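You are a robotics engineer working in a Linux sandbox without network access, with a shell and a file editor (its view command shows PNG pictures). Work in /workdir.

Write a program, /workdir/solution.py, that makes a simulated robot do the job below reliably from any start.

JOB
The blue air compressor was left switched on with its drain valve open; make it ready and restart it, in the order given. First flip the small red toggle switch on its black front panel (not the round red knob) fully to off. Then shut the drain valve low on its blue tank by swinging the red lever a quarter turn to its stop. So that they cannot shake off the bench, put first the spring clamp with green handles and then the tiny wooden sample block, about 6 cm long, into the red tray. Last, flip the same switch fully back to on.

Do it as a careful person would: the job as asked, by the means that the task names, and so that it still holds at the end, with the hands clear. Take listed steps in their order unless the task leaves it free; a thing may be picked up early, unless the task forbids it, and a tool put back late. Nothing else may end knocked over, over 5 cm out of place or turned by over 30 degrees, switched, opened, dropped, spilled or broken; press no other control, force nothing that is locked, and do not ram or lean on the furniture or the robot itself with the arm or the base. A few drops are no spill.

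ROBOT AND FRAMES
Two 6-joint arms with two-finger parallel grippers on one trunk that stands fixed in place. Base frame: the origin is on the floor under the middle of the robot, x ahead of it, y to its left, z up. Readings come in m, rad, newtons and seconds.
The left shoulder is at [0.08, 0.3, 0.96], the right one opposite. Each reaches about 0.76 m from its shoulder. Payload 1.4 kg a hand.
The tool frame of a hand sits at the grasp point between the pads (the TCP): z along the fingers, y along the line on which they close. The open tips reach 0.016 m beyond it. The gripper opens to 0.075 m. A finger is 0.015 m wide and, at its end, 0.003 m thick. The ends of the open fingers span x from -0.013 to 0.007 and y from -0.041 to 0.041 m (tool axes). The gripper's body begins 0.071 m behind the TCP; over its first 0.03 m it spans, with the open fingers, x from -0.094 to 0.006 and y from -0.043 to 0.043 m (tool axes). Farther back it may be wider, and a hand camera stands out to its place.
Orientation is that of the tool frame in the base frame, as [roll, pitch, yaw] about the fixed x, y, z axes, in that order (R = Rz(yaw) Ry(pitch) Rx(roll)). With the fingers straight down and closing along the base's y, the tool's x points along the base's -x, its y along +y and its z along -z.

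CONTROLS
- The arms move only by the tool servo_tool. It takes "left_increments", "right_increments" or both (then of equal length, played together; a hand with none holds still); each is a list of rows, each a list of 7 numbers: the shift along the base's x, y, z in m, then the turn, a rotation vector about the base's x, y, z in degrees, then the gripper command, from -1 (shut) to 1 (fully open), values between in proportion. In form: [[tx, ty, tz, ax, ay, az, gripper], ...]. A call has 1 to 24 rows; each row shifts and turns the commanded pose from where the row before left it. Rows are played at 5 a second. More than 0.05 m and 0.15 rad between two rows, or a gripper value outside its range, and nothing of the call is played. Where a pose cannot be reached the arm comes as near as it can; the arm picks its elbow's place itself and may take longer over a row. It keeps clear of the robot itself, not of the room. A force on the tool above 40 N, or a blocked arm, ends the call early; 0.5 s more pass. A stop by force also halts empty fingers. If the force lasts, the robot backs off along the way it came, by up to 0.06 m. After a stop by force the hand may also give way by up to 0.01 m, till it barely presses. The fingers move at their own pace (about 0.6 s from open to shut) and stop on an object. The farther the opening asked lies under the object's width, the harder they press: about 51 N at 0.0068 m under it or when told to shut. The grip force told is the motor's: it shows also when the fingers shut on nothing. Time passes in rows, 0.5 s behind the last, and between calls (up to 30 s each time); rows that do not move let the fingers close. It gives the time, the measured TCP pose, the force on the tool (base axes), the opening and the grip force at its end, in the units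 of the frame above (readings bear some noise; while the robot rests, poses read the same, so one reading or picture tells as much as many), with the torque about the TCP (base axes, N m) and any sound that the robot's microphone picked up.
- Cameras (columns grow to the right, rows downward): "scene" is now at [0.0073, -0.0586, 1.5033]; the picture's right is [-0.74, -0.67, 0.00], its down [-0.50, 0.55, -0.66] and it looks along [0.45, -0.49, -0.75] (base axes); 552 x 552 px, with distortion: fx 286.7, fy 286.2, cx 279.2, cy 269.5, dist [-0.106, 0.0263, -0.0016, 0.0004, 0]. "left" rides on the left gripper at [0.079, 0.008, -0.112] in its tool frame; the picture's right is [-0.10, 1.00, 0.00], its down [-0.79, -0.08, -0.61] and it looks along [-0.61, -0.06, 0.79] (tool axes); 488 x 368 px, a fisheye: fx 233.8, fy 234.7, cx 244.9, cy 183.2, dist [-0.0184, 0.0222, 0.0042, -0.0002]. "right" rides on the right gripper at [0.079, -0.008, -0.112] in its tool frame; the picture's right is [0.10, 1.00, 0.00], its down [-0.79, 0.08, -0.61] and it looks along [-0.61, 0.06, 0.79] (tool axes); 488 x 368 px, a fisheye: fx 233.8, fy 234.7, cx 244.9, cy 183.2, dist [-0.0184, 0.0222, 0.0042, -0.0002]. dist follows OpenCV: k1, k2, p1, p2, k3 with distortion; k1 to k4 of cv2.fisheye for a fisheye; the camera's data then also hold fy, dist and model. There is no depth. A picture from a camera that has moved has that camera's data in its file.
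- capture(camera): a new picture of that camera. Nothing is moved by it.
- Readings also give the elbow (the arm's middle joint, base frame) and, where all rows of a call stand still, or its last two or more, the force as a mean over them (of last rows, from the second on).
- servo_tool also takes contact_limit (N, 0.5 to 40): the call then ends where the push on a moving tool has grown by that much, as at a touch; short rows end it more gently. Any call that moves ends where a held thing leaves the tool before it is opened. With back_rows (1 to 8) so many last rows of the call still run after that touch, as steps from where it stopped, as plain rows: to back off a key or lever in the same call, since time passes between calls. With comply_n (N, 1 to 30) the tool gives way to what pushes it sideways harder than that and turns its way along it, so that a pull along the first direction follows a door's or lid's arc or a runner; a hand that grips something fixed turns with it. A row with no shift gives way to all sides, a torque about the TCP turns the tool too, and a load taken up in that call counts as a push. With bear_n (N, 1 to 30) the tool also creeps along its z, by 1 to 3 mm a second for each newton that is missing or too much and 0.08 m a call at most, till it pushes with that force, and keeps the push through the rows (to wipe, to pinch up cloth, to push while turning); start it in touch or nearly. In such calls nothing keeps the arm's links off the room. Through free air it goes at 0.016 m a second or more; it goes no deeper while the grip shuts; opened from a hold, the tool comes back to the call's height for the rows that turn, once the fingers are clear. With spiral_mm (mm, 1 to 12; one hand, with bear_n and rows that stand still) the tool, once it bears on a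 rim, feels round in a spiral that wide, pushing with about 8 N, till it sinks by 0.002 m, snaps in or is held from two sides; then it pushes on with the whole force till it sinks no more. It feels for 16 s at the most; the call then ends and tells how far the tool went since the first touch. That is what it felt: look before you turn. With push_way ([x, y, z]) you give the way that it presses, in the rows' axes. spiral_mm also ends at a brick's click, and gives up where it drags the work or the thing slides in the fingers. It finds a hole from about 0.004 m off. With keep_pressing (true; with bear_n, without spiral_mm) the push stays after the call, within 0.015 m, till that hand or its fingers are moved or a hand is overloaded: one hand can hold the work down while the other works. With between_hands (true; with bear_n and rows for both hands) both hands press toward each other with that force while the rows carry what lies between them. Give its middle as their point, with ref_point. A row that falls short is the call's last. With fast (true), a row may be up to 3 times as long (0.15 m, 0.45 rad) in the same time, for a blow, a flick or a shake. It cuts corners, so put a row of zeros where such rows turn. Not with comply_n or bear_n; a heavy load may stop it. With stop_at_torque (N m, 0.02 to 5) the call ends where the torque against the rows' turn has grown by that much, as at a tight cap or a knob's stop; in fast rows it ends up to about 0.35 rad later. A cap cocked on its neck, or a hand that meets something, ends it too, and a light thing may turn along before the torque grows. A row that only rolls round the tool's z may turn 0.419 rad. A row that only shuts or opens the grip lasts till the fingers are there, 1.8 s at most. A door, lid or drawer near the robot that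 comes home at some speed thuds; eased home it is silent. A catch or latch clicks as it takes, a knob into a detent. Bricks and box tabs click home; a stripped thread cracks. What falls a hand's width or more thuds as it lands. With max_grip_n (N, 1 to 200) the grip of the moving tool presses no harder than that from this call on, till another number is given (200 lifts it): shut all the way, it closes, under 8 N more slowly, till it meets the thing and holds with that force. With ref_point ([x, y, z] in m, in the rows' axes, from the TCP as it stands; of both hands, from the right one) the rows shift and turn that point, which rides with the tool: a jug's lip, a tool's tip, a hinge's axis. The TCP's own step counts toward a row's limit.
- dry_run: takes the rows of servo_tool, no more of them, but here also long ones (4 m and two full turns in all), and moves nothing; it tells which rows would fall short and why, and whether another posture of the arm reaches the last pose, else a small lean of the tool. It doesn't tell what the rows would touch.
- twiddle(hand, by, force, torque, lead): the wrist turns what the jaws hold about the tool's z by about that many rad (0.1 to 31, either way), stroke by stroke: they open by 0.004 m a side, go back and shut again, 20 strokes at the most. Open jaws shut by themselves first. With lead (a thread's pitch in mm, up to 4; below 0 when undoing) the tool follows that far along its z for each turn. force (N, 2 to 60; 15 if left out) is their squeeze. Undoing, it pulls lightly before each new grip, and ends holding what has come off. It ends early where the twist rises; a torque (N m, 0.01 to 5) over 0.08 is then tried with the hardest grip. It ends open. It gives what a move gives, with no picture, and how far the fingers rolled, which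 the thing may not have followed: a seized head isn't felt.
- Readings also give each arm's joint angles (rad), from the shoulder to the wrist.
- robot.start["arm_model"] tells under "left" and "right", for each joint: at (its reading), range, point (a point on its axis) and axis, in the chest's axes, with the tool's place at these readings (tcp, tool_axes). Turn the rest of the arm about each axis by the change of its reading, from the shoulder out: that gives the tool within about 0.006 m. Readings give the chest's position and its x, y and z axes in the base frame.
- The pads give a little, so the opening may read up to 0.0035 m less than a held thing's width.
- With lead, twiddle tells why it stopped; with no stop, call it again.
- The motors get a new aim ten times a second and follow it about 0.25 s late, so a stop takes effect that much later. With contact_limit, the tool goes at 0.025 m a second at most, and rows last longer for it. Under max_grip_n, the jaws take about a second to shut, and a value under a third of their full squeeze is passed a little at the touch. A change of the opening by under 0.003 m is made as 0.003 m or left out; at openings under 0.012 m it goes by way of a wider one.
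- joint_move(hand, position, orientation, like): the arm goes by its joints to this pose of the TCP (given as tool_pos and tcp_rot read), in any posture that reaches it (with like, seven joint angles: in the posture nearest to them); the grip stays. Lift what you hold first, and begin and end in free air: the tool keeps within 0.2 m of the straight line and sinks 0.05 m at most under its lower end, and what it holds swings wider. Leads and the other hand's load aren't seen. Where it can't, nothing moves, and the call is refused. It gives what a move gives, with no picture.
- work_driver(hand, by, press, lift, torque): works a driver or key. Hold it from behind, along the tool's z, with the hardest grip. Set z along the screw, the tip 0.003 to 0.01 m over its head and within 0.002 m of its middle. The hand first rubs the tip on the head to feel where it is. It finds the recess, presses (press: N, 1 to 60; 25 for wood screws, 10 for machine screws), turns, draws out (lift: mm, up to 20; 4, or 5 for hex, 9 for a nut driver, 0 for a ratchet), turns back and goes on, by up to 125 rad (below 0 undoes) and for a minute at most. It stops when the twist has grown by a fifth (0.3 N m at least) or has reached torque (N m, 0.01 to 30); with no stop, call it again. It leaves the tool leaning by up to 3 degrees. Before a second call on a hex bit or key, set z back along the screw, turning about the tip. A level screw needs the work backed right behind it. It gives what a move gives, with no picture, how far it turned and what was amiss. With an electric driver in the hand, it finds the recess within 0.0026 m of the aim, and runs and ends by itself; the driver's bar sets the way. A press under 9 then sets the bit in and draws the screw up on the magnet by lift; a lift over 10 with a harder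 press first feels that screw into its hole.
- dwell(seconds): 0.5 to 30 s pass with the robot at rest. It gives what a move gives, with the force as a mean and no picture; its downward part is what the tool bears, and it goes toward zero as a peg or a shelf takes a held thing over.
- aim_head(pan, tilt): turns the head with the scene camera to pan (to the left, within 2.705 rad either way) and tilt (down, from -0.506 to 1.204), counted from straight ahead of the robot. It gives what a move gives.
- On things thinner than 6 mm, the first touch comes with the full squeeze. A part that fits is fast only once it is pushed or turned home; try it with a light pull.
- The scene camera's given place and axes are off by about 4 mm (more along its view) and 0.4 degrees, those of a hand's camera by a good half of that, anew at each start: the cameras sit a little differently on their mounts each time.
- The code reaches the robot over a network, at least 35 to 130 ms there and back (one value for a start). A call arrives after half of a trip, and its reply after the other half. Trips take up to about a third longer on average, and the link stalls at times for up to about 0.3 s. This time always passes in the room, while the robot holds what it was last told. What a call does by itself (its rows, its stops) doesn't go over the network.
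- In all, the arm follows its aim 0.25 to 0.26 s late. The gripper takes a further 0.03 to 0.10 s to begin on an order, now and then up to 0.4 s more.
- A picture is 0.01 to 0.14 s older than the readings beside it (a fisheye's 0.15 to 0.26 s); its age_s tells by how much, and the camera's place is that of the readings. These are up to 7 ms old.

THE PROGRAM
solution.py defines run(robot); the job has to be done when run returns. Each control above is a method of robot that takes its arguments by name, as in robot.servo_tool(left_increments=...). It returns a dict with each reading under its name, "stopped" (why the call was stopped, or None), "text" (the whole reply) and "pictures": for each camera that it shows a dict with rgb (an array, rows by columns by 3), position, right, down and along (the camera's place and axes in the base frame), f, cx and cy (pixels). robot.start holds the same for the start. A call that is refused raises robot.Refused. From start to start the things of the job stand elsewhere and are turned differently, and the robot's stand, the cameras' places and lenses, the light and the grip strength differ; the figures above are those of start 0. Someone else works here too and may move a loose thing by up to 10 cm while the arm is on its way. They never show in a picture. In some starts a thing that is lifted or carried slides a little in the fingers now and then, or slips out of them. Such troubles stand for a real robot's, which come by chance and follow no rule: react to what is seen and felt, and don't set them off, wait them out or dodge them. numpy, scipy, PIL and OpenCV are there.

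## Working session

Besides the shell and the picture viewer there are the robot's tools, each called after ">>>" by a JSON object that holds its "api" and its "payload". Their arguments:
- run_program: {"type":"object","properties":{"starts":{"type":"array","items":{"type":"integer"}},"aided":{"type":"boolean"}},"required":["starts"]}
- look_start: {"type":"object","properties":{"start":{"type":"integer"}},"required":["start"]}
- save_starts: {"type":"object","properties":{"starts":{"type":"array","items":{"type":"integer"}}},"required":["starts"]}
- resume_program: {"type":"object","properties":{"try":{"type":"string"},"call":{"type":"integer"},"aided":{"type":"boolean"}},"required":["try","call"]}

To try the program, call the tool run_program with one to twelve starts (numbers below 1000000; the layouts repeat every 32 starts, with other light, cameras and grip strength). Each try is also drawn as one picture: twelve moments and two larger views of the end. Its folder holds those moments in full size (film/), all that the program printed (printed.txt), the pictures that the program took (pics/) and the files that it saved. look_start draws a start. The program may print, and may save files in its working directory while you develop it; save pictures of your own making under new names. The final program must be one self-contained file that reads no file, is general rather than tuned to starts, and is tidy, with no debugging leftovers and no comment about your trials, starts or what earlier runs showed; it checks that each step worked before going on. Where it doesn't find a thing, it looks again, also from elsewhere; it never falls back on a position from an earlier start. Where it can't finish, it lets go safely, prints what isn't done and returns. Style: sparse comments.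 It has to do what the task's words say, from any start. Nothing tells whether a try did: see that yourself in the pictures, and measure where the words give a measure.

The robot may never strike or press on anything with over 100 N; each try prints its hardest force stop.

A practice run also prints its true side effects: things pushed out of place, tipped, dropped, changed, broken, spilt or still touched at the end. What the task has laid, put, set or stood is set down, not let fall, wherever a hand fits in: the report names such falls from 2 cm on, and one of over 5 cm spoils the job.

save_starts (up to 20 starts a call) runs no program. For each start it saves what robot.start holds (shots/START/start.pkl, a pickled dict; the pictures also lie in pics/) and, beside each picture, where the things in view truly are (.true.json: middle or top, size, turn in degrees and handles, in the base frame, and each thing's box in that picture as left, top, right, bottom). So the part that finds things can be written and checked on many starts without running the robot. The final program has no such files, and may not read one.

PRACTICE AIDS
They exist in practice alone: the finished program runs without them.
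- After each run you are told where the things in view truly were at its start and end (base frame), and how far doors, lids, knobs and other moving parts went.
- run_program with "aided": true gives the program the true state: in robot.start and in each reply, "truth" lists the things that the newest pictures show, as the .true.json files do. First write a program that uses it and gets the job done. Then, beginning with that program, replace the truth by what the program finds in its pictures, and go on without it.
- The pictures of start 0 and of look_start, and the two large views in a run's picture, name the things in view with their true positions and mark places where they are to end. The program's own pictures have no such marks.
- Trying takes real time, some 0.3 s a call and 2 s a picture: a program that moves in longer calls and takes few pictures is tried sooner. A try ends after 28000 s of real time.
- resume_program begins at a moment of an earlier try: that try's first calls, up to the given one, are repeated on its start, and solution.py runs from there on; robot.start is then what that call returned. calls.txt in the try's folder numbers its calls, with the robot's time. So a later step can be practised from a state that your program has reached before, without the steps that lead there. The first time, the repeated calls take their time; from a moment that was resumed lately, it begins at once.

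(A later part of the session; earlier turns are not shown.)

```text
truly, at the end (base frame, m): compressor switch middle [0.731, 0.03, 1.064], turned to 23.9 degrees (shut -24.0, open 24.0); tank drain valve middle [0.738, 0.04, 0.931], turned to -0.0 degrees (shut 0.0, open 90.0); spring clamp middle [0.585, -0.051, 0.921], turned -81.0 degrees; reject tray middle [0.558, -0.099, 0.91], turned 90.0 degrees; oak sample middle [0.529, -0.152, 0.893], turned -180.0 degrees; vise jaw middle [0.32, 0.65, 0.955], slid to 0.0493 (shut 0.0, open 0.1); vise screw middle [0.251, 0.618, 0.888], turned to 3547.5 degrees (shut 0.0, open 7200.0); nailer trigger middle [0.494, -0.365, 0.906], slid to -0.0 (shut 0.0, open 0.006); brad nailer middle [0.537, -0.345, 0.906], turned 90.0 degrees; nailer safety nose middle [0.44, -0.242, 0.906], slid to -0.0 (shut 0.0, open 0.006); newel block middle [0.53, 0.35, 0.924], turned -10.0 degrees; niche back middle [0.43, -0.7, 0.886], turned -93.0 degrees; nailer magazine middle [0.56, -0.251, 0.904], slid to 0.0 (shut 0.0, open 0.11); staple gun lever middle [0.631, -0.754, 1.004], turned to -0.0 degrees (shut 0.0, open 24.0)
truly, parts that move: compressor switch turns from -24 (shut) to 24 (open) degrees: 24 at the start, -24 to 24 on the way, 23.9 at the end; tank drain valve turns from 0 (shut) to 90 (open) degrees: 90 at the start, -0 to 90 on the way, -0 at the end; nailer safety nose slides from 0 (shut) to 6 (open) mm: -0 at the start, -0 to -0 on the way, -0 at the end; spring clamp handle turns from 0 (shut) to 38 (open) degrees: -0 at the start, -0 to -0 on the way, -0 at the end; nailer magazine slides from 0 (shut) to 110 (open) mm: 0 at the start, 0 to 0 on the way, 0 at the end; pulls drawer slides from 0 (shut) to 328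 (open) mm: 0 at the start, 0 to 0 on the way, 0 at the end; hinges drawer slides from 0 (shut) to 328 (open) mm: 0 at the start, 0 to 0 on the way, 0 at the end; nailer magazine catch turns from 0 (shut) to 14 (open) degrees: -0 at the start, -0 to -0 on the way, -0 at the end
Done: switch off
Done: drain valve shut
Trying again: the right hand lost what it held
Trying again: the clamp is out of reach
Trying again: the clamp is out of reach
Trying again: the clamp is out of reach
Trying again: the clamp is out of reach
The clamp fell into the tray and could not be taken up again
Done: clamp into the tray
Done: block into the tray
Done: switch on

start 1061: the program ran to its end; ended at 359 s after 198 calls; force stops 0; side effects: none; picture: runs/048_start1061/film.png
truly, at the start (base frame, m): compressor switch middle [0.731, 0.13, 1.064], turned to 24.0 degrees (shut -24.0, open 24.0); tank drain valve middle [0.737, 0.16, 0.951], turned to 90.0 degrees (shut 0.0, open 90.0); spring clamp middle [0.371, 0.266, 0.89], turned -64.0 degrees; reject tray middle [0.558, 0.005, 0.91], turned 90.0 degrees; oak sample middle [0.576, 0.171, 0.889], turned 133.0 degrees; spring clamp handle middle [0.339, 0.241, 0.89], turned to -0.0 degrees (shut 0.0, open 38.0); nailer trigger middle [0.494, -0.265, 0.906], slid to -0.0 (shut 0.0, open 0.006); brad nailer middle [0.537, -0.245, 0.906], turned 90.0 degrees; nailer safety nose middle [0.44, -0.142, 0.906], slid to -0.0 (shut 0.0, open 0.006); newel block middle [0.53, 0.45, 0.924], turned -10.0 degrees; nailer magazine middle [0.56, -0.151, 0.904], slid to 0.0 (shut 0.0, open 0.11); niche back middle [0.43, -0.6, 0.886], turned -93.0 degrees; hinges drawer middle [0.564, 0.543, 0.761], slid to 0.0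 (shut 0.0, open 0.328); nailer magazine catch middle [0.625, -0.136, 0.906], turned to -0.0 degrees (shut 0.0, open 14.0); pulls drawer middle [0.564, -0.073, 0.761], slid to 0.0 (shut 0.0, open 0.328)
truly, at the end (base frame, m): compressor switch middle [0.731, 0.13, 1.064], turned to 24.0 degrees (shut -24.0, open 24.0); tank drain valve middle [0.738, 0.14, 0.931], turned to -0.0 degrees (shut 0.0, open 90.0); spring clamp middle [0.609, 0.023, 0.894], turned -76.0 degrees; reject tray middle [0.558, 0.005, 0.91], turned 90.0 degrees; oak sample middle [0.527, -0.049, 0.893], turned 0.0 degrees; vise jaw middle [0.32, 0.75, 0.955], slid to 0.0493 (shut 0.0, open 0.1); vise screw middle [0.251, 0.718, 0.888], turned to 3547.5 degrees (shut 0.0, open 7200.0); niche back middle [0.43, -0.6, 0.886], turned -93.0 degrees; brad nailer middle [0.537, -0.245, 0.906], turned 90.0 degrees; nailer trigger middle [0.494, -0.265, 0.906], slid to -0.0 (shut 0.0, open 0.006); staple gun lever middle [0.631, -0.654, 1.004], turned to -0.0 degrees (shut 0.0, open 24.0); newel block middle [0.53, 0.45, 0.924], turned -10.0 degrees; nailer safety nose middle [0.44, -0.142, 0.906], slid to -0.0 (shut 0.0, open 0.006); staple gun middle [0.63, -0.658, 0.927], turned -100.0 degrees; nailer magazine middle [0.56, -0.151, 0.904], slid to 0.0 (shut 0.0, open 0.11)
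truly, parts that move: compressor switch turns from -24 (shut) to 24 (open) degrees: 24 at the start, -24 to 24 on the way, 24 at the end; tank drain valve turns from 0 (shut) to 90 (open) degrees: 90 at the start, -0 to 90 on the way, -0 at the end; spring clamp handle turns from 0 (shut) to 38 (open) degrees: -0 at the start, -0 to -0 on the way, -0 at the end; nailer trigger slides from 0 (shut) to 6 (open) mm: -0 at the start, -0 to -0 on the way, -0 at the end; nailer safety nose slides from 0 (shut) to 6 (open) mm: -0 at the start, -0 to -0 on the way, -0 at the end; nailer magazine slides from 0 (shut) to 110 (open) mm: 0 at the start, 0 to 0 on the way, 0 at the end; hinges drawer slides from 0 (shut) to 328 (open) mm: 0 at the start, 0 to 0 on the way, 0 at the end; nailer magazine catch turns from 0 (shut) to 14 (open) degrees: -0 at the start, -0 to -0 on the way, -0 at the end
Done: switch off
Done: drain valve shut
Done: clamp into the tray
Done: block into the tray
Done: switch on

start 1063: the program ran to its end; ended at 315 s after 182 calls; force stops 0; side effects: none; picture: runs/048_start1063/film.png
truly, at the start (base frame, m): compressor switch middle [0.637, 0.609, 1.064], turned to 24.0 degrees (shut -24.0, open 24.0); tank drain valve middle [0.621, 0.634, 0.951], turned to 90.0 degrees (shut 0.0, open 90.0); spring clamp middle [0.385, 0.482, 0.89], turned 44.0 degrees; reject tray middle [0.603, 0.398, 0.91], turned 135.0 degrees; oak sample middle [0.468, 0.252, 0.889], turned 141.0 degrees; spring clamp handle middle [0.419, 0.459, 0.89], turned to -0.0 degrees (shut 0.0, open 38.0); nailer safety nose middle [0.624, 0.211, 0.906], slid to -0.0 (shut 0.0, open 0.006); pulls drawer middle [0.662, 0.347, 0.761], slid to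 0.0 (shut 0.0, open 0.328); newel block middle [0.269, 0.693, 0.924], turned 35.0 degrees; nailer magazine middle [0.714, 0.289, 0.904], slid to 0.0 (shut 0.0, open 0.11)
truly, at the end (base frame, m): compressor switch middle [0.638, 0.609, 1.064], turned to 24.0 degrees (shut -24.0, open 24.0); tank drain valve middle [0.635, 0.621, 0.931], turned to -0.0 degrees (shut 0.0, open 90.0); spring clamp middle [0.625, 0.443, 0.894], turned -46.0 degrees; reject tray middle [0.603, 0.398, 0.91], turned 135.0 degrees; oak sample middle [0.561, 0.375, 0.893], turned 135.0 degrees; vise jaw middle [-0.092, 0.757, 0.955], slid to 0.0493 (shut 0.0, open 0.1); newel block middle [0.269, 0.693, 0.924], turned 35.0 degrees; vise screw middle [-0.118, 0.685, 0.888], turned to 3547.5 degrees (shut 0.0, open 7200.0)
truly, parts that move: compressor switch turns from -24 (shut) to 24 (open) degrees: 24 at the start, -24 to 24 on the way, 24 at the end; tank drain valve turns from 0 (shut) to 90 (open) degrees: 90 at the start, -0 to 90 on the way, -0 at the end; spring clamp handle turns from 0 (shut) to 38 (open) degrees: -0 at the start, -0 to -0 on the way, -0 at the end; nailer safety nose slides from 0 (shut) to 6 (open) mm: -0 at the start, -0 to -0 on the way, -0 at the end; pulls drawer slides from 0 (shut) to 328 (open) mm: 0 at the start, 0 to 0 on the way, 0 at the end; nailer magazine slides from 0 (shut) to 110 (open) mm: 0 at the start, 0 to 0 on the way, 0 at the end; air regulator knob turns from -90 (shut) to 90 (open) degrees: 45 at the start, 45 to 45 on the way, 45 at the end; safety valve ring slides from 0 (shut) to 8 (open) mm: -0 at the start, -0 to -0 on the way, -0 at the end
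Done: switch off
Done: drain valve shut
Done: clamp into the tray
Done: block into the tray
Done: switch on

start 1066: the program ran to its end; ended at 328 s after 173 calls; force stops 0; side effects: none; picture: runs/048_start1066/film.png
truly, at the start (base frame, m): tank drain valve middle [0.634, -0.621, 0.951], turned to 90.0 degrees (shut 0.0, open 90.0); spring clamp middle [0.476, -0.359, 0.89], turned 40.0 degrees; reject tray middle [0.398, -0.603, 0.91], turned 45.0 degrees; oak sample middle [0.304, -0.508, 0.889], turned 171.0 degrees; spring clamp handle middle [0.508, -0.384, 0.89], turned to -0.0 degrees (shut 0.0, open 38.0); vise screw middle [0.685, 0.118, 0.888], turned to 3547.5 degrees (shut 0.0, open 7200.0); pulls drawer middle [0.347, -0.662, 0.761], slid to 0.0 (shut 0.0, open 0.328); newel block middle [0.693, -0.269, 0.924], turned -55.0 degrees; nailer magazine middle [0.289, -0.714, 0.904], slid to 0.0 (shut 0.0, open 0.11); vise jaw middle [0.757, 0.092, 0.955], slid to 0.0493 (shut 0.0, open 0.1)
truly, at the end (base frame, m): tank drain valve middle [0.621, -0.634, 0.931], turned to -0.0 degrees (shut 0.0, open 90.0); spring clamp middle [0.394, -0.604, 0.894], turned 29.0 degrees; reject tray middle [0.398, -0.603, 0.91], turned 45.0 degrees; oak sample middle [0.426, -0.548, 0.893], turned -134.0 degrees; nailer trigger middle [0.162, -0.749, 0.906], slid to -0.0 (shut 0.0, open 0.006); nailer safety nose middle [0.211, -0.624, 0.906], slid to -0.0 (shut 0.0, open 0.006); brad nailer middle [0.206, -0.765, 0.906], turned 45.0 degrees; nailer magazine middle [0.289, -0.714, 0.904], slid to 0.0 (shut 0.0, open 0.11); nailer magazine catch middle [0.345, -0.751, 0.906], turned to -0.0 degrees (shut 0.0, open 14.0);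 spring clamp handle middle [0.421, -0.634, 0.894], turned to -0.0 degrees (shut 0.0, open 38.0); vise screw middle [0.685, 0.118, 0.888], turned to 3547.5 degrees (shut 0.0, open 7200.0)
truly, parts that move: tank drain valve turns from 0 (shut) to 90 (open) degrees: 90 at the start, -0 to 90 on the way, -0 at the end; spring clamp handle turns from 0 (shut) to 38 (open) degrees: -0 at the start, -0 to -0 on the way, -0 at the end; vise screw turns from 0 (shut) to 7200 (open) degrees: 3547.5 at the start, 3547.5 to 3547.5 on the way, 3547.5 at the end; pulls drawer slides from 0 (shut) to 328 (open) mm: 0 at the start, 0 to 0 on the way, 0 at the end; nailer magazine slides from 0 (shut) to 110 (open) mm: 0 at the start, 0 to 0 on the way, 0 at the end; vise jaw slides from 0 (shut) to 100 (open) mm: 49.3 at the start, 49.3 to 49.3 on the way, 49.3 at the end; air regulator knob turns from -90 (shut) to 90 (open) degrees: 45 at the start, 45 to 45 on the way, 45 at the end; safety valve ring slides from 0 (shut) to 8 (open) mm: -0 at the start, -0 to -0 on the way, -0 at the end
Done: switch off
Done: drain valve shut
Done: clamp into the tray
Done: block into the tray
Done: switch on

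start 1069: the program ran to its end; ended at 374 s after 195 calls; force stops 0; side effects: none; picture: runs/048_start1069/film.png
truly, at the start (base frame, m): compressor switch middle [0.731, -0.07, 1.064], turned to 24.0 degrees (shut -24.0, open 24.0); tank drain valve middle [0.737, -0.04, 0.951], turned to 90.0 degrees (shut 0.0, open 90.0); spring clamp middle [0.39, 0.114, 0.89], turned 62.0 degrees; reject tray middle [0.558, -0.195, 0.91], turned 90.0 degrees; oak sample middle [0.434, -0.184, 0.889], turned 71.0 degrees; vise screw middle [0.251, 0.518, 0.888], turned to 3547.5 degrees (shut 0.0, open 7200.0); spring clamp handle middle [0.429, 0.102, 0.89], turned to -0.0 degrees (shut 0.0, open 38.0); newel block middle [0.53, 0.25, 0.924], turned -10.0 degrees; brad nailer middle [0.537, -0.445, 0.906], turned 90.0 degrees; nailer magazine middle [0.56, -0.351, 0.904], slid to 0.0 (shut 0.0, open 0.11); vise jaw middle [0.32, 0.55, 0.955], slid to 0.0493 (shut 0.0, open 0.1); pulls drawer middle [0.564, -0.273, 0.761], slid to 0.0 (shut 0.0, open 0.328); hinges drawer middle [0.564, 0.343, 0.761], slid to 0.0 (shut 0.0, open 0.328)
truly, at the end (base frame, m): compressor switch middle [0.731, -0.07, 1.064], turned to 24.0 degrees (shut -24.0, open 24.0); tank drain valve middle [0.738, -0.06, 0.931], turned to -0.0 degrees (shut 0.0, open 90.0); spring clamp middle [0.607, -0.18, 0.894], turned -61.0 degrees; reject tray middle [0.558, -0.195, 0.91], turned 90.0 degrees; oak sample middle [0.549, -0.261, 0.893], turned -30.0 degrees; vise jaw middle [0.32, 0.55, 0.955], slid to 0.0493 (shut 0.0, open 0.1); nailer trigger middle [0.494, -0.465, 0.906], slid to -0.0 (shut 0.0, open 0.006); brad nailer middle [0.537, -0.445, 0.906], turned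 90.0 degrees; vise screw middle [0.251, 0.518, 0.888], turned to 3547.5 degrees (shut 0.0, open 7200.0); nailer safety nose middle [0.44, -0.342, 0.906], slid to -0.0 (shut 0.0, open 0.006); nailer magazine middle [0.56, -0.351, 0.904], slid to 0.0 (shut 0.0, open 0.11); niche back middle [0.43, -0.8, 0.886], turned -93.0 degrees; newel block middle [0.53, 0.25, 0.924], turned -10.0 degrees; nailer magazine catch middle [0.625, -0.336, 0.906], turned to -0.0 degrees (shut 0.0, open 14.0)
truly, parts that move: compressor switch turns from -24 (shut) to 24 (open) degrees: 24 at the start, -24 to 24 on the way, 24 at the end; tank drain valve turns from 0 (shut) to 90 (open) degrees: 90 at the start, -0 to 90 on the way, -0 at the end; vise screw turns from 0 (shut) to 7200 (open) degrees: 3547.5 at the start, 3547.5 to 3547.5 on the way, 3547.5 at the end; spring clamp handle turns from 0 (shut) to 38 (open) degrees: -0 at the start, -0 to -0 on the way, -0 at the end; nailer magazine slides from 0 (shut) to 110 (open) mm: 0 at the start, 0 to 0 on the way, 0 at the end; vise jaw slides from 0 (shut) to 100 (open) mm: 49.3 at the start, 49.3 to 49.3 on the way, 49.3 at the end; pulls drawer slides from 0 (shut) to 328 (open) mm: 0 at the start, 0 to 0 on the way, 0 at the end; hinges drawer slides from 0 (shut) to 328 (open) mm: 0 at the start, 0 to 0 on the way, 0 at the end
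Done: switch off
Done: drain valve shut
Trying again: the clamp slipped
Done: clamp into the tray
Done: block into the tray
Done: switch on

start 1071: the program ran to its end; ended at 307 s after 183 calls; force stops 0; side effects: none; picture: runs/048_start1071/film.png
truly, at the start (base frame, m): compressor switch middle [0.731, -0.02, 1.064], turned to 24.0 degrees (shut -24.0, open 24.0); tank drain valve middle [0.737, 0.01, 0.951], turned to 90.0 degrees (shut 0.0, open 90.0); spring clamp middle [0.47, 0.168, 0.89], turned -112.0 degrees; reject tray middle [0.558, -0.145, 0.91], turned 90.0 degrees; oak sample middle [0.385, -0.052, 0.889], turned -27.0 degrees; nailer safety nose middle [0.44, -0.292, 0.906], slid to -0.0 (shut 0.0, open 0.006); spring clamp handle middle [0.43, 0.175, 0.89], turned to -0.0 degrees (shut 0.0, open 38.0); newel block middle [0.53, 0.3, 0.924], turned -10.0 degrees; brad nailer middle [0.537, -0.395, 0.906], turned 90.0 degrees; nailer magazine middle [0.56, -0.301, 0.904], slid to 0.0 (shut 0.0, open 0.11); pulls drawer middle [0.564, -0.223, 0.761], slid to 0.0 (shut 0.0, open 0.328); hinges drawer middle [0.564, 0.393, 0.761], slid to 0.0 (shut 0.0, open 0.328); nailer magazine catch middle [0.625, -0.286, 0.906], turned to -0.0 degrees (shut 0.0, open 14.0)
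truly, at the end (base frame, m): compressor switch middle [0.731, -0.02, 1.064], turned to 24.0 degrees (shut -24.0, open 24.0); tank drain valve middle [0.738, -0.01, 0.931], turned to -0.0 degrees (shut 0.0, open 90.0); spring clamp middle [0.611, -0.133, 0.894], turned -88.0 degrees; reject tray middle [0.558, -0.145, 0.91], turned 90.0 degrees; oak sample middle [0.523, -0.176, 0.893], turned -90.0 degrees; vise jaw middle [0.32, 0.6, 0.955], slid to 0.0493 (shut 0.0, open 0.1); nailer trigger middle [0.494, -0.415, 0.906], slid to -0.0 (shut 0.0, open 0.006); brad nailer middle [0.537, -0.395, 0.906], turned 90.0 degrees; vise screw middle [0.251, 0.568, 0.888], turned to 3547.5 degrees (shut 0.0, open 7200.0); nailer safety nose middle [0.44, -0.292, 0.906], slid to -0.0 (shut 0.0, open 0.006); nailer magazine middle [0.56, -0.301, 0.904], slid to 0.0 (shut 0.0, open 0.11); newel block middle [0.53, 0.3, 0.924], turned -10.0 degrees; niche back middle [0.43, -0.75, 0.886], turned -93.0 degrees; nailer magazine catch middle [0.625, -0.286, 0.906], turned to -0.0 degrees (shut 0.0, open 14.0)
truly, parts that move: compressor switch turns from -24 (shut) to 24 (open) degrees: 24 at the start, -24 to 24 on the way, 24 at the end; tank drain valve turns from 0 (shut) to 90 (open) degrees: 90 at the start, -0 to 90 on the way, -0 at the end; nailer safety nose slides from 0 (shut) to 6 (open) mm: -0 at the start, -0 to -0 on the way, -0 at the end; spring clamp handle turns from 0 (shut) to 38 (open) degrees: -0 at the start, -0 to -0 on the way, -0 at the end; nailer magazine slides from 0 (shut) to 110 (open) mm: 0 at the start, 0 to 0 on the way, 0 at the end; pulls drawer slides from 0 (shut) to 328 (open) mm: 0 at the start, 0 to 0 on the way, 0 at the end; hinges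 drawer slides from 0 (shut) to 328 (open) mm: 0 at the start, 0 to 0 on the way, 0 at the end; nailer magazine catch turns from 0 (shut) to 14 (open) degrees: -0 at the start, -0 to -0 on the way, -0 at the end
Done: switch off
Done: drain valve shut
Done: clamp into the tray
Done: block into the tray
Done: switch on

start 1078: the program ran to its end; ended at 289 s after 180 calls; force stops 0; side effects: none; picture: runs/048_start1078/film.png
truly, at the start (base frame, m): compressor switch middle [0.731, 0.03, 1.064], turned to 24.0 degrees (shut -24.0, open 24.0); tank drain valve middle [0.737, 0.06, 0.951], turned to 90.0 degrees (shut 0.0, open 90.0); spring clamp middle [0.47, 0.172, 0.89], turned 70.0 degrees; reject tray middle [0.558, -0.095, 0.91], turned 90.0 degrees; oak sample middle [0.411, 0.042, 0.889], turned -19.0 degrees; nailer safety nose middle [0.44, -0.242, 0.906], slid to -0.0 (shut 0.0, open 0.006); brad nailer middle [0.537, -0.345, 0.906], turned 90.0 degrees; newel block middle [0.53, 0.35, 0.924], turned -10.0 degrees; spring clamp handle middle [0.51, 0.167, 0.89], turned to -0.0 degrees (shut 0.0, open 38.0); nailer magazine middle [0.56, -0.251, 0.904], slid to 0.0 (shut 0.0, open 0.11); pulls drawer middle [0.564, -0.173, 0.761], slid to 0.0 (shut 0.0, open 0.328); hinges drawer middle [0.564, 0.443, 0.761], slid to 0.0 (shut 0.0, open 0.328); nailer magazine catch middle [0.625, -0.236, 0.906], turned to -0.0 degrees (shut 0.0, open 14.0); niche back middle [0.43, -0.7, 0.886], turned -93.0 degrees
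truly, at the end (base frame, m): compressor switch middle [0.731, 0.03, 1.064], turned to 24.0 degrees (shut -24.0, open 24.0); tank drain valve middle [0.738, 0.04, 0.931], turned to -0.0 degrees (shut 0.0, open 90.0); spring clamp middle [0.562, -0.093, 0.894], turned 76.0 degrees; reject tray middle [0.558, -0.095, 0.91], turned 90.0 degrees; oak sample middle [0.518, -0.072, 0.893], turned -90.0 degrees; vise jaw middle [0.32, 0.65, 0.955], slid to 0.0493 (shut 0.0, open 0.1); vise screw middle [0.251, 0.618, 0.888], turned to 3547.5 degrees (shut 0.0, open 7200.0); nailer trigger middle [0.494, -0.365, 0.906], slid to -0.0 (shut 0.0, open 0.006); brad nailer middle [0.537, -0.345, 0.906], turned 90.0 degrees; nailer safety nose middle [0.44, -0.242, 0.906], slid to -0.0 (shut 0.0, open 0.006); niche back middle [0.43, -0.7, 0.886], turned -93.0 degrees; newel block middle [0.53, 0.35, 0.924], turned -10.0 degrees; nailer magazine middle [0.56, -0.251, 0.904], slid to 0.0 (shut 0.0, open 0.11); staple gun lever middle [0.631, -0.754, 1.004], turned to -0.0 degrees (shut 0.0, open 24.0); nailer magazine catch middle [0.625, -0.236, 0.906], turned to -0.0 degrees (shut 0.0, open 14.0)
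truly, parts that move: compressor switch turns from -24 (shut) to 24 (open) degrees: 24 at the start, -24 to 24 on the way, 24 at the end; tank drain valve turns from 0 (shut) to 90 (open) degrees: 90 at the start, -0 to 90 on the way, -0 at the end; nailer safety nose slides from 0 (shut) to 6 (open) mm: -0 at the start, -0 to -0 on the way, -0 at the end; spring clamp handle turns from 0 (shut) to 38 (open) degrees: -0 at the start, -0 to -0 on the way, -0 at the end; nailer magazine slides from 0 (shut) to 110 (open) mm: 0 at the start, 0 to 0 on the way, 0 at the end; pulls drawer slides from 0 (shut) to 328 (open) mm: 0 at the start, 0 to 0 on the way, 0 at the end; hinges drawer slides from 0 (shut) to 328 (open) mm: 0 at the start, 0 to 0 on the way, 0 at the end; nailer magazine catch turns from 0 (shut) to 14 (open) degrees: -0 at the start, -0 to -0 on the way, -0 at the end
Done: switch off
Done: drain valve shut
Done: clamp into the tray
Done: block into the tray
Done: switch on

start 1082: the program ran to its end; ended at 365 s after 208 calls; force stops 0; side effects: none; picture: runs/048_start1082/film.png
truly, at the start (base frame, m): compressor switch middle [0.731, 0.13, 1.064], turned to 24.0 degrees (shut -24.0, open 24.0); tank drain valve middle [0.737, 0.16, 0.951], turned to 90.0 degrees (shut 0.0, open 90.0); spring clamp middle [0.446, 0.373, 0.89], turned -5.0 degrees; reject tray middle [0.558, 0.005, 0.91], turned 90.0 degrees; oak sample middle [0.524, 0.211, 0.889], turned 58.0 degrees; spring clamp handle middle [0.451, 0.333, 0.89], turned to -0.0 degrees (shut 0.0, open 38.0); nailer trigger middle [0.494, -0.265, 0.906], slid to -0.0 (shut 0.0, open 0.006); brad nailer middle [0.537, -0.245, 0.906], turned 90.0 degrees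; nailer safety nose middle [0.44, -0.142, 0.906], slid to -0.0 (shut 0.0, open 0.006); newel block middle [0.53, 0.45, 0.924], turned -10.0 degrees; nailer magazine middle [0.56, -0.151, 0.904], slid to 0.0 (shut 0.0, open 0.11); niche back middle [0.43, -0.6, 0.886], turned -93.0 degrees; nailer magazine catch middle [0.625, -0.136, 0.906], turned to -0.0 degrees (shut 0.0, open 14.0); pulls drawer middle [0.564, -0.073, 0.761], slid to 0.0 (shut 0.0, open 0.328); hinges drawer middle [0.564, 0.543, 0.761], slid to 0.0 (shut 0.0, open 0.328)
truly, at the end (base frame, m): compressor switch middle [0.731, 0.13, 1.064], turned to 24.0 degrees (shut -24.0, open 24.0); tank drain valve middle [0.738, 0.141, 0.931], turned to -0.0 degrees (shut 0.0, open 90.0); spring clamp middle [0.558, 0.02, 0.894], turned 89.0 degrees; reject tray middle [0.558, 0.003, 0.91], turned 90.0 degrees; oak sample middle [0.515, 0.057, 0.893], turned 91.0 degrees; vise jaw middle [0.32, 0.75, 0.955], slid to 0.0493 (shut 0.0, open 0.1); vise screw middle [0.251, 0.718, 0.888], turned to 3547.5 degrees (shut 0.0, open 7200.0); niche back middle [0.43, -0.6, 0.886], turned -93.0 degrees; brad nailer middle [0.537, -0.245, 0.906], turned 90.0 degrees; nailer trigger middle [0.494, -0.265, 0.906], slid to -0.0 (shut 0.0, open 0.006); staple gun lever middle [0.631, -0.654, 1.004], turned to -0.0 degrees (shut 0.0, open 24.0); newel block middle [0.53, 0.45, 0.924], turned -10.0 degrees; nailer safety nose middle [0.44, -0.142, 0.906], slid to -0.0 (shut 0.0, open 0.006); staple gun middle [0.63, -0.658, 0.927], turned -100.0 degrees; nailer magazine middle [0.56, -0.151, 0.904], slid to 0.0 (shut 0.0, open 0.11)
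truly, parts that move: compressor switch turns from -24 (shut) to 24 (open) degrees: 24 at the start, -24 to 24 on the way, 24 at the end; tank drain valve turns from 0 (shut) to 90 (open) degrees: 90 at the start, -0 to 90 on the way, -0 at the end; spring clamp handle turns from 0 (shut) to 38 (open) degrees: -0 at the start, -0 to -0 on the way, -0 at the end; nailer trigger slides from 0 (shut) to 6 (open) mm: -0 at the start, -0 to -0 on the way, -0 at the end; nailer safety nose slides from 0 (shut) to 6 (open) mm: -0 at the start, -0 to -0 on the way, -0 at the end; nailer magazine slides from 0 (shut) to 110 (open) mm: 0 at the start, 0 to 0 on the way, 0 at the end; nailer magazine catch turns from 0 (shut) to 14 (open) degrees: -0 at the start, -0 to -0 on the way, -0 at the end; pulls drawer slides from 0 (shut) to 328 (open) mm: 0 at the start, 0 to 0 on the way, 0 at the end
Done: switch off
Done: drain valve shut
Done: clamp into the tray
Done: block into the tray
Done: switch on

start 1083: the program ran to its end; ended at 6847 s after 1315 calls; force stops 0; side effects: none; picture: runs/048_start1083/film.png
truly, at the start (base frame, m): compressor switch middle [0.731, -0.07, 1.064], turned to 24.0 degrees (shut -24.0, open 24.0); tank drain valve middle [0.737, -0.04, 0.951], turned to 90.0 degrees (shut 0.0, open 90.0); spring clamp middle [0.547, 0.1, 0.89], turned 41.0 degrees; reject tray middle [0.558, -0.195, 0.91], turned 90.0 degrees; oak sample middle [0.419, -0.149, 0.889], turned 173.0 degrees; vise screw middle [0.251, 0.518, 0.888], turned to 3547.5 degrees (shut 0.0, open 7200.0); newel block middle [0.53, 0.25, 0.924], turned -10.0 degrees; brad nailer middle [0.537, -0.445, 0.906], turned 90.0 degrees; vise jaw middle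 [0.32, 0.55, 0.955], slid to 0.0493 (shut 0.0, open 0.1); nailer magazine middle [0.56, -0.351, 0.904], slid to 0.0 (shut 0.0, open 0.11); hinges drawer middle [0.564, 0.343, 0.761], slid to 0.0 (shut 0.0, open 0.328); pulls drawer middle [0.564, -0.273, 0.761], slid to 0.0 (shut 0.0, open 0.328); spring clamp handle middle [0.58, 0.076, 0.89], turned to -0.0 degrees (shut 0.0, open 38.0)
truly, at the end (base frame, m): compressor switch middle [0.731, -0.07, 1.052], turned to -24.0 degrees (shut -24.0, open 24.0); tank drain valve middle [0.738, -0.059, 0.931], turned to -0.0 degrees (shut 0.0, open 90.0); spring clamp middle [0.596, -0.175, 0.894], turned -60.0 degrees; reject tray middle [0.558, -0.195, 0.91], turned 90.0 degrees; oak sample middle [0.419, -0.149, 0.889], turned 173.0 degrees; nailer trigger middle [0.494, -0.465, 0.906], slid to -0.0 (shut 0.0, open 0.006); brad nailer middle [0.537, -0.445, 0.906], turned 90.0 degrees; nailer safety nose middle [0.44, -0.342, 0.906], slid to -0.0 (shut 0.0, open 0.006); newel block middle [0.53, 0.25, 0.924], turned -10.0 degrees; nailer magazine middle [0.56, -0.351, 0.904], slid to 0.0 (shut 0.0, open 0.11); niche back middle [0.43, -0.8, 0.886], turned -93.0 degrees; nailer magazine catch middle [0.625, -0.336, 0.906], turned to -0.0 degrees (shut 0.0, open 14.0)
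truly, parts that move: compressor switch turns from -24 (shut) to 24 (open) degrees: 24 at the start, -24 to 24 on the way, -24 at the end; tank drain valve turns from 0 (shut) to 90 (open) degrees: 90 at the start, -0 to 90 on the way, -0 at the end; vise screw turns from 0 (shut) to 7200 (open) degrees: 3547.5 at the start, 3547.5 to 3547.5 on the way, 3547.5 at the end; vise jaw slides from 0 (shut) to 100 (open) mm: 49.3 at the start, 49.3 to 49.3 on the way, 49.3 at the end; nailer magazine slides from 0 (shut) to 110 (open) mm: 0 at the start, 0 to 0 on the way, 0 at the end; hinges drawer slides from 0 (shut) to 328 (open) mm: 0 at the start, 0 to 0 on the way, 0 at the end; pulls drawer slides from 0 (shut) to 328 (open) mm: 0 at the start, 0 to 0 on the way, 0 at the end; spring clamp handle turns from 0 (shut) to 38 (open) degrees: -0 at the start, -0 to -0 on the way, -0 at the end
Done: switch off
Done: drain valve shut
Done: clamp into the tray
Trouble: the block did not get into the tray
Trouble: the block did not get into the tray
Trouble: the block did not get into the tray
Trouble: the block did not get into the tray
Not done: block into the tray, switch on
```

```bash
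cd /workdir; cat dev/fake.py; cat dev/t68.py; ls runs/048_start1083/pics | wc -l; sed -n 170,260p runs/048_start1083/calls.txt | cut -c1-150
```

```text
# replays the pictures of a final-build run through the World
from lib import *
import lib
class Fake:
    def __init__(s,run):
        s.dir=glob.glob('/workdir/runs/%s*'%run)[0]; n=int(s.dir.split('start')[1])
        s.start=start(n); s.cur=dict(s.start)
    def show(s,w,name,width=None):
        s.pic=loadpic(s.dir+'/pics/'+name); s.cam=name.split('_')[1]
        if s.cam!='scene':
            a=w.arms[s.cam=='right']; v=View(s.pic); R=v.R@a.camera.R.T; p=v.p-R@a.camera.p
            s.cur[s.cam+'_tool_pos']=p; s.cur[s.cam+'_tcp_rot']=Rotation.from_matrix(R).as_euler('xyz')
            if width is not None: s.cur[s.cam+'_width']=width
            a.note(s.cur); return a
    def park(s,w):
        for a in w.arms: a.read=w.rest(a)-a.error
    def dwell(s,**k): return s.cur
    def aim_head(s,**k): return s.cur
    def capture(s,**k): return {'pictures':{s.cam:s.pic}}
SN=[]
def snapper(view,shapes,tag): SN.append(draw(view,[s for s in shapes if len(s)],1))
lib.snap=snapper
from fake import *
r=Fake('045_start1048'); w=World(r); lib.TRUE.update(true_poses(truth(1048))); print(lib.TRUE)
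r.park(w); r.show(w,'009_scene'); pose=find_compressor(w.overview(w.centre),compressor_shape(*w.angles))
w.poses['compressor'],w.centre=pose,placed(np.array([-0.26,-0.03,0]),pose)[:2]
r.park(w); r.show(w,'014_scene'); v=w.overview(w.centre); w.get_bearings(v); w.mind_timber(w.eye)
for n in FORMS: w.spot(v,w.looks_of(n),.62)
for f,wd in (('019_left',.03),('023_left',.03),('047_left',.03),('055_right',.07),('059_right',.07),('068_left',.07),('073_left',.07),('159_left',.03)):
    a=r.show(w,f,wd); w.look_at_panel(a)
r.park(w); r.show(w,'165_scene'); v=w.overview(w.centre); w.get_bearings(v); w.spot(v,w.looks_of('block'),.8); w.spot(v,w.looks_of('clamp'),.62)
SN.clear()
for f,wd in (('169_right',.069),('174_right',.069),('178_right',.041)):
    a=r.show(w,f,wd); print(f,'read tcp',a.chain.fk(a.read)[0],'believed',a.pose()[0],'q',a.q); w.look_down(a,w.looks_of('clamp'),w.poses['clamp']); print('   now',a.pose()[0], w.poses['clamp'])
    if f<'178':
        way,relay=plan_carry(w,'clamp',True); c,h=way.pick(w); print('   plan',way.arm.side,way.grip,np.round([way.heading/DEG,way.lean/DEG,way.tilt/DEG]),relay,c,h.opening,'pick tcp',h.at(w.poses['clamp'])[0])
tile(SN,3,'/tmp/m4.png')
686
170 311.7 s capture
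171 318.3 s servo_tool
172 319.4 s aim_head
173 320.5 s dwell
174 320.6 s capture
175 351.9 s aim_head
176 353.1 s dwell
177 353.2 s capture
178 384.7 s aim_head
179 385.9 s dwell
180 386.0 s capture
181 419.4 s servo_tool
182 422.8 s servo_tool
183 423.9 s dwell
184 424.0 s capture
185 433.3 s servo_tool
186 436.5 s servo_tool
187 440.6 s servo_tool
188 441.7 s dwell
189 441.8 s capture
190 445.5 s servo_tool
191 446.6 s dwell
192 446.7 s capture
193 453.0 s servo_tool
194 454.4 s aim_head
195 455.5 s dwell
196 455.6 s capture
197 485.0 s aim_head
198 486.1 s dwell
199 486.2 s capture
200 517.3 s aim_head
201 518.4 s dwell
202 518.5 s capture
203 552.3 s servo_tool
204 556.1 s servo_tool
205 557.2 s dwell
206 557.3 s capture
207 566.5 s servo_tool
208 570.3 s servo_tool
209 574.4 s servo_tool
210 575.6 s dwell
211 575.7 s capture
212 579.3 s servo_tool
213 580.4 s dwell
214 580.5 s capture
215 586.8 s servo_tool
216 588.1 s aim_head
217 589.2 s dwell
218 589.3 s capture
219 620.6 s aim_head
220 621.7 s dwell
221 621.8 s capture
222 650.5 s aim_head
223 651.6 s dwell
224 651.7 s capture
225 682.5 s servo_tool
226 685.7 s servo_tool
227 686.8 s dwell
228 687.0 s capture
229 696.3 s servo_tool
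230 699.7 s servo_tool
231 703.8 s servo_tool
232 704.9 s dwell
233 705.0 s capture
234 708.6 s servo_tool
235 709.7 s dwell
236 709.8 s capture
237 716.1 s servo_tool
238 717.5 s aim_head
239 718.6 s dwell
240 718.7 s capture
241 747.0 s aim_head
242 748.1 s dwell
243 748.2 s capture
244 778.4 s aim_head
245 779.5 s dwell
246 779.5 s capture
247 810.9 s servo_tool
248 814.7 s servo_tool
249 815.8 s dwell
250 815.9 s capture
251 824.9 s servo_tool
252 828.7 s servo_tool
253 832.7 s servo_tool
254 833.8 s dwell
255 833.9 s capture
256 837.3 s servo_tool
257 838.4 s dwell
258 838.5 s capture
259 844.7 s servo_tool
260 846.0 s aim_head
```

View /workdir/runs/048_start1058/film.png

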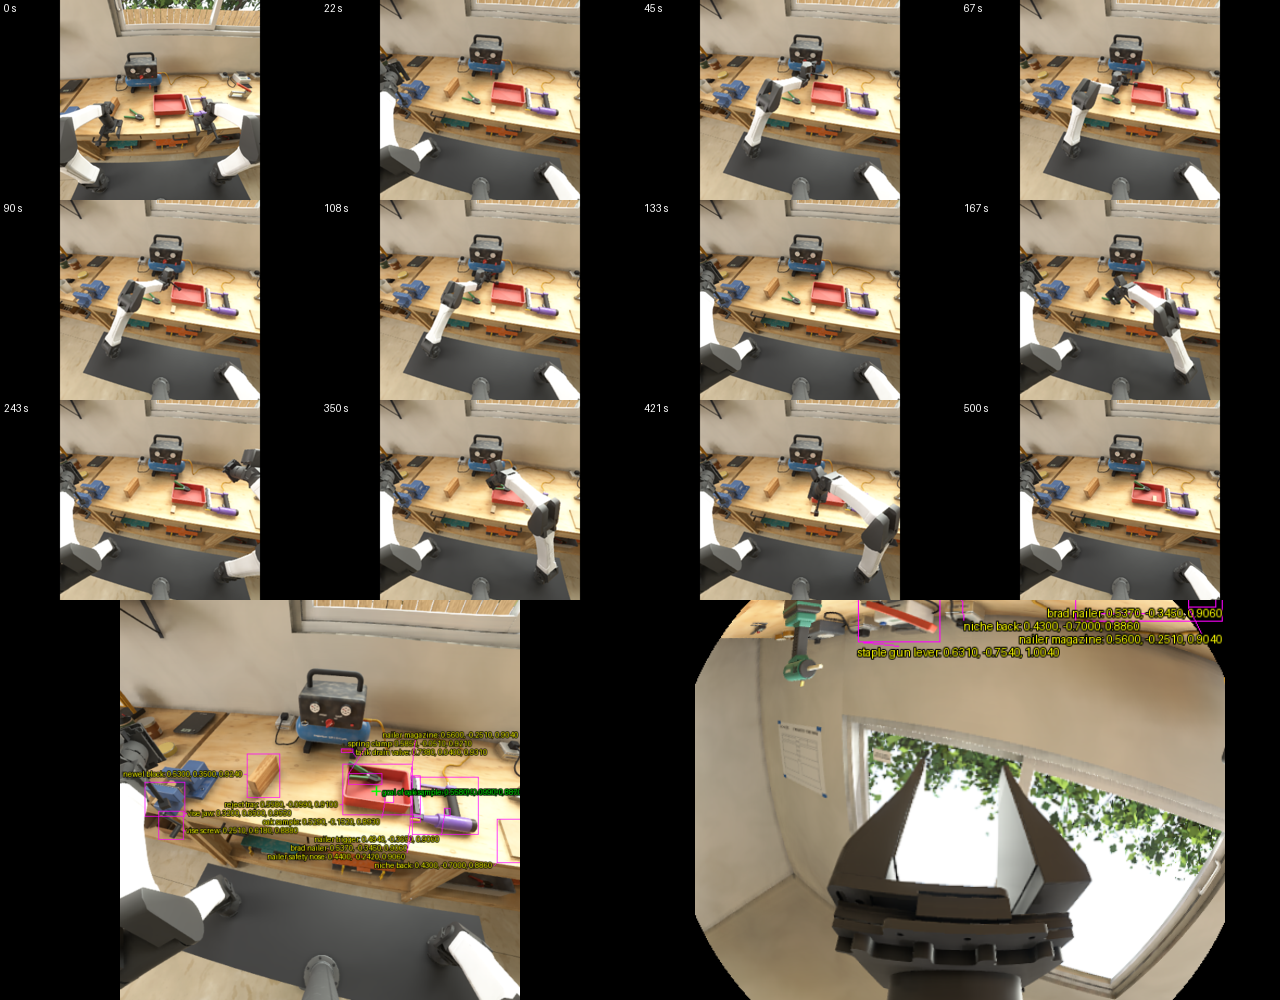

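>>> {"api": "save_starts", "payload": {"starts": [1058,1083]}}

```text
shots/1058: start.pkl, pics/000_scene.true.json, pics/000_right.true.json, pics/000_left.true.json
shots/1083: start.pkl, pics/000_scene.true.json, pics/000_right.true.json, pics/000_left.true.json
```

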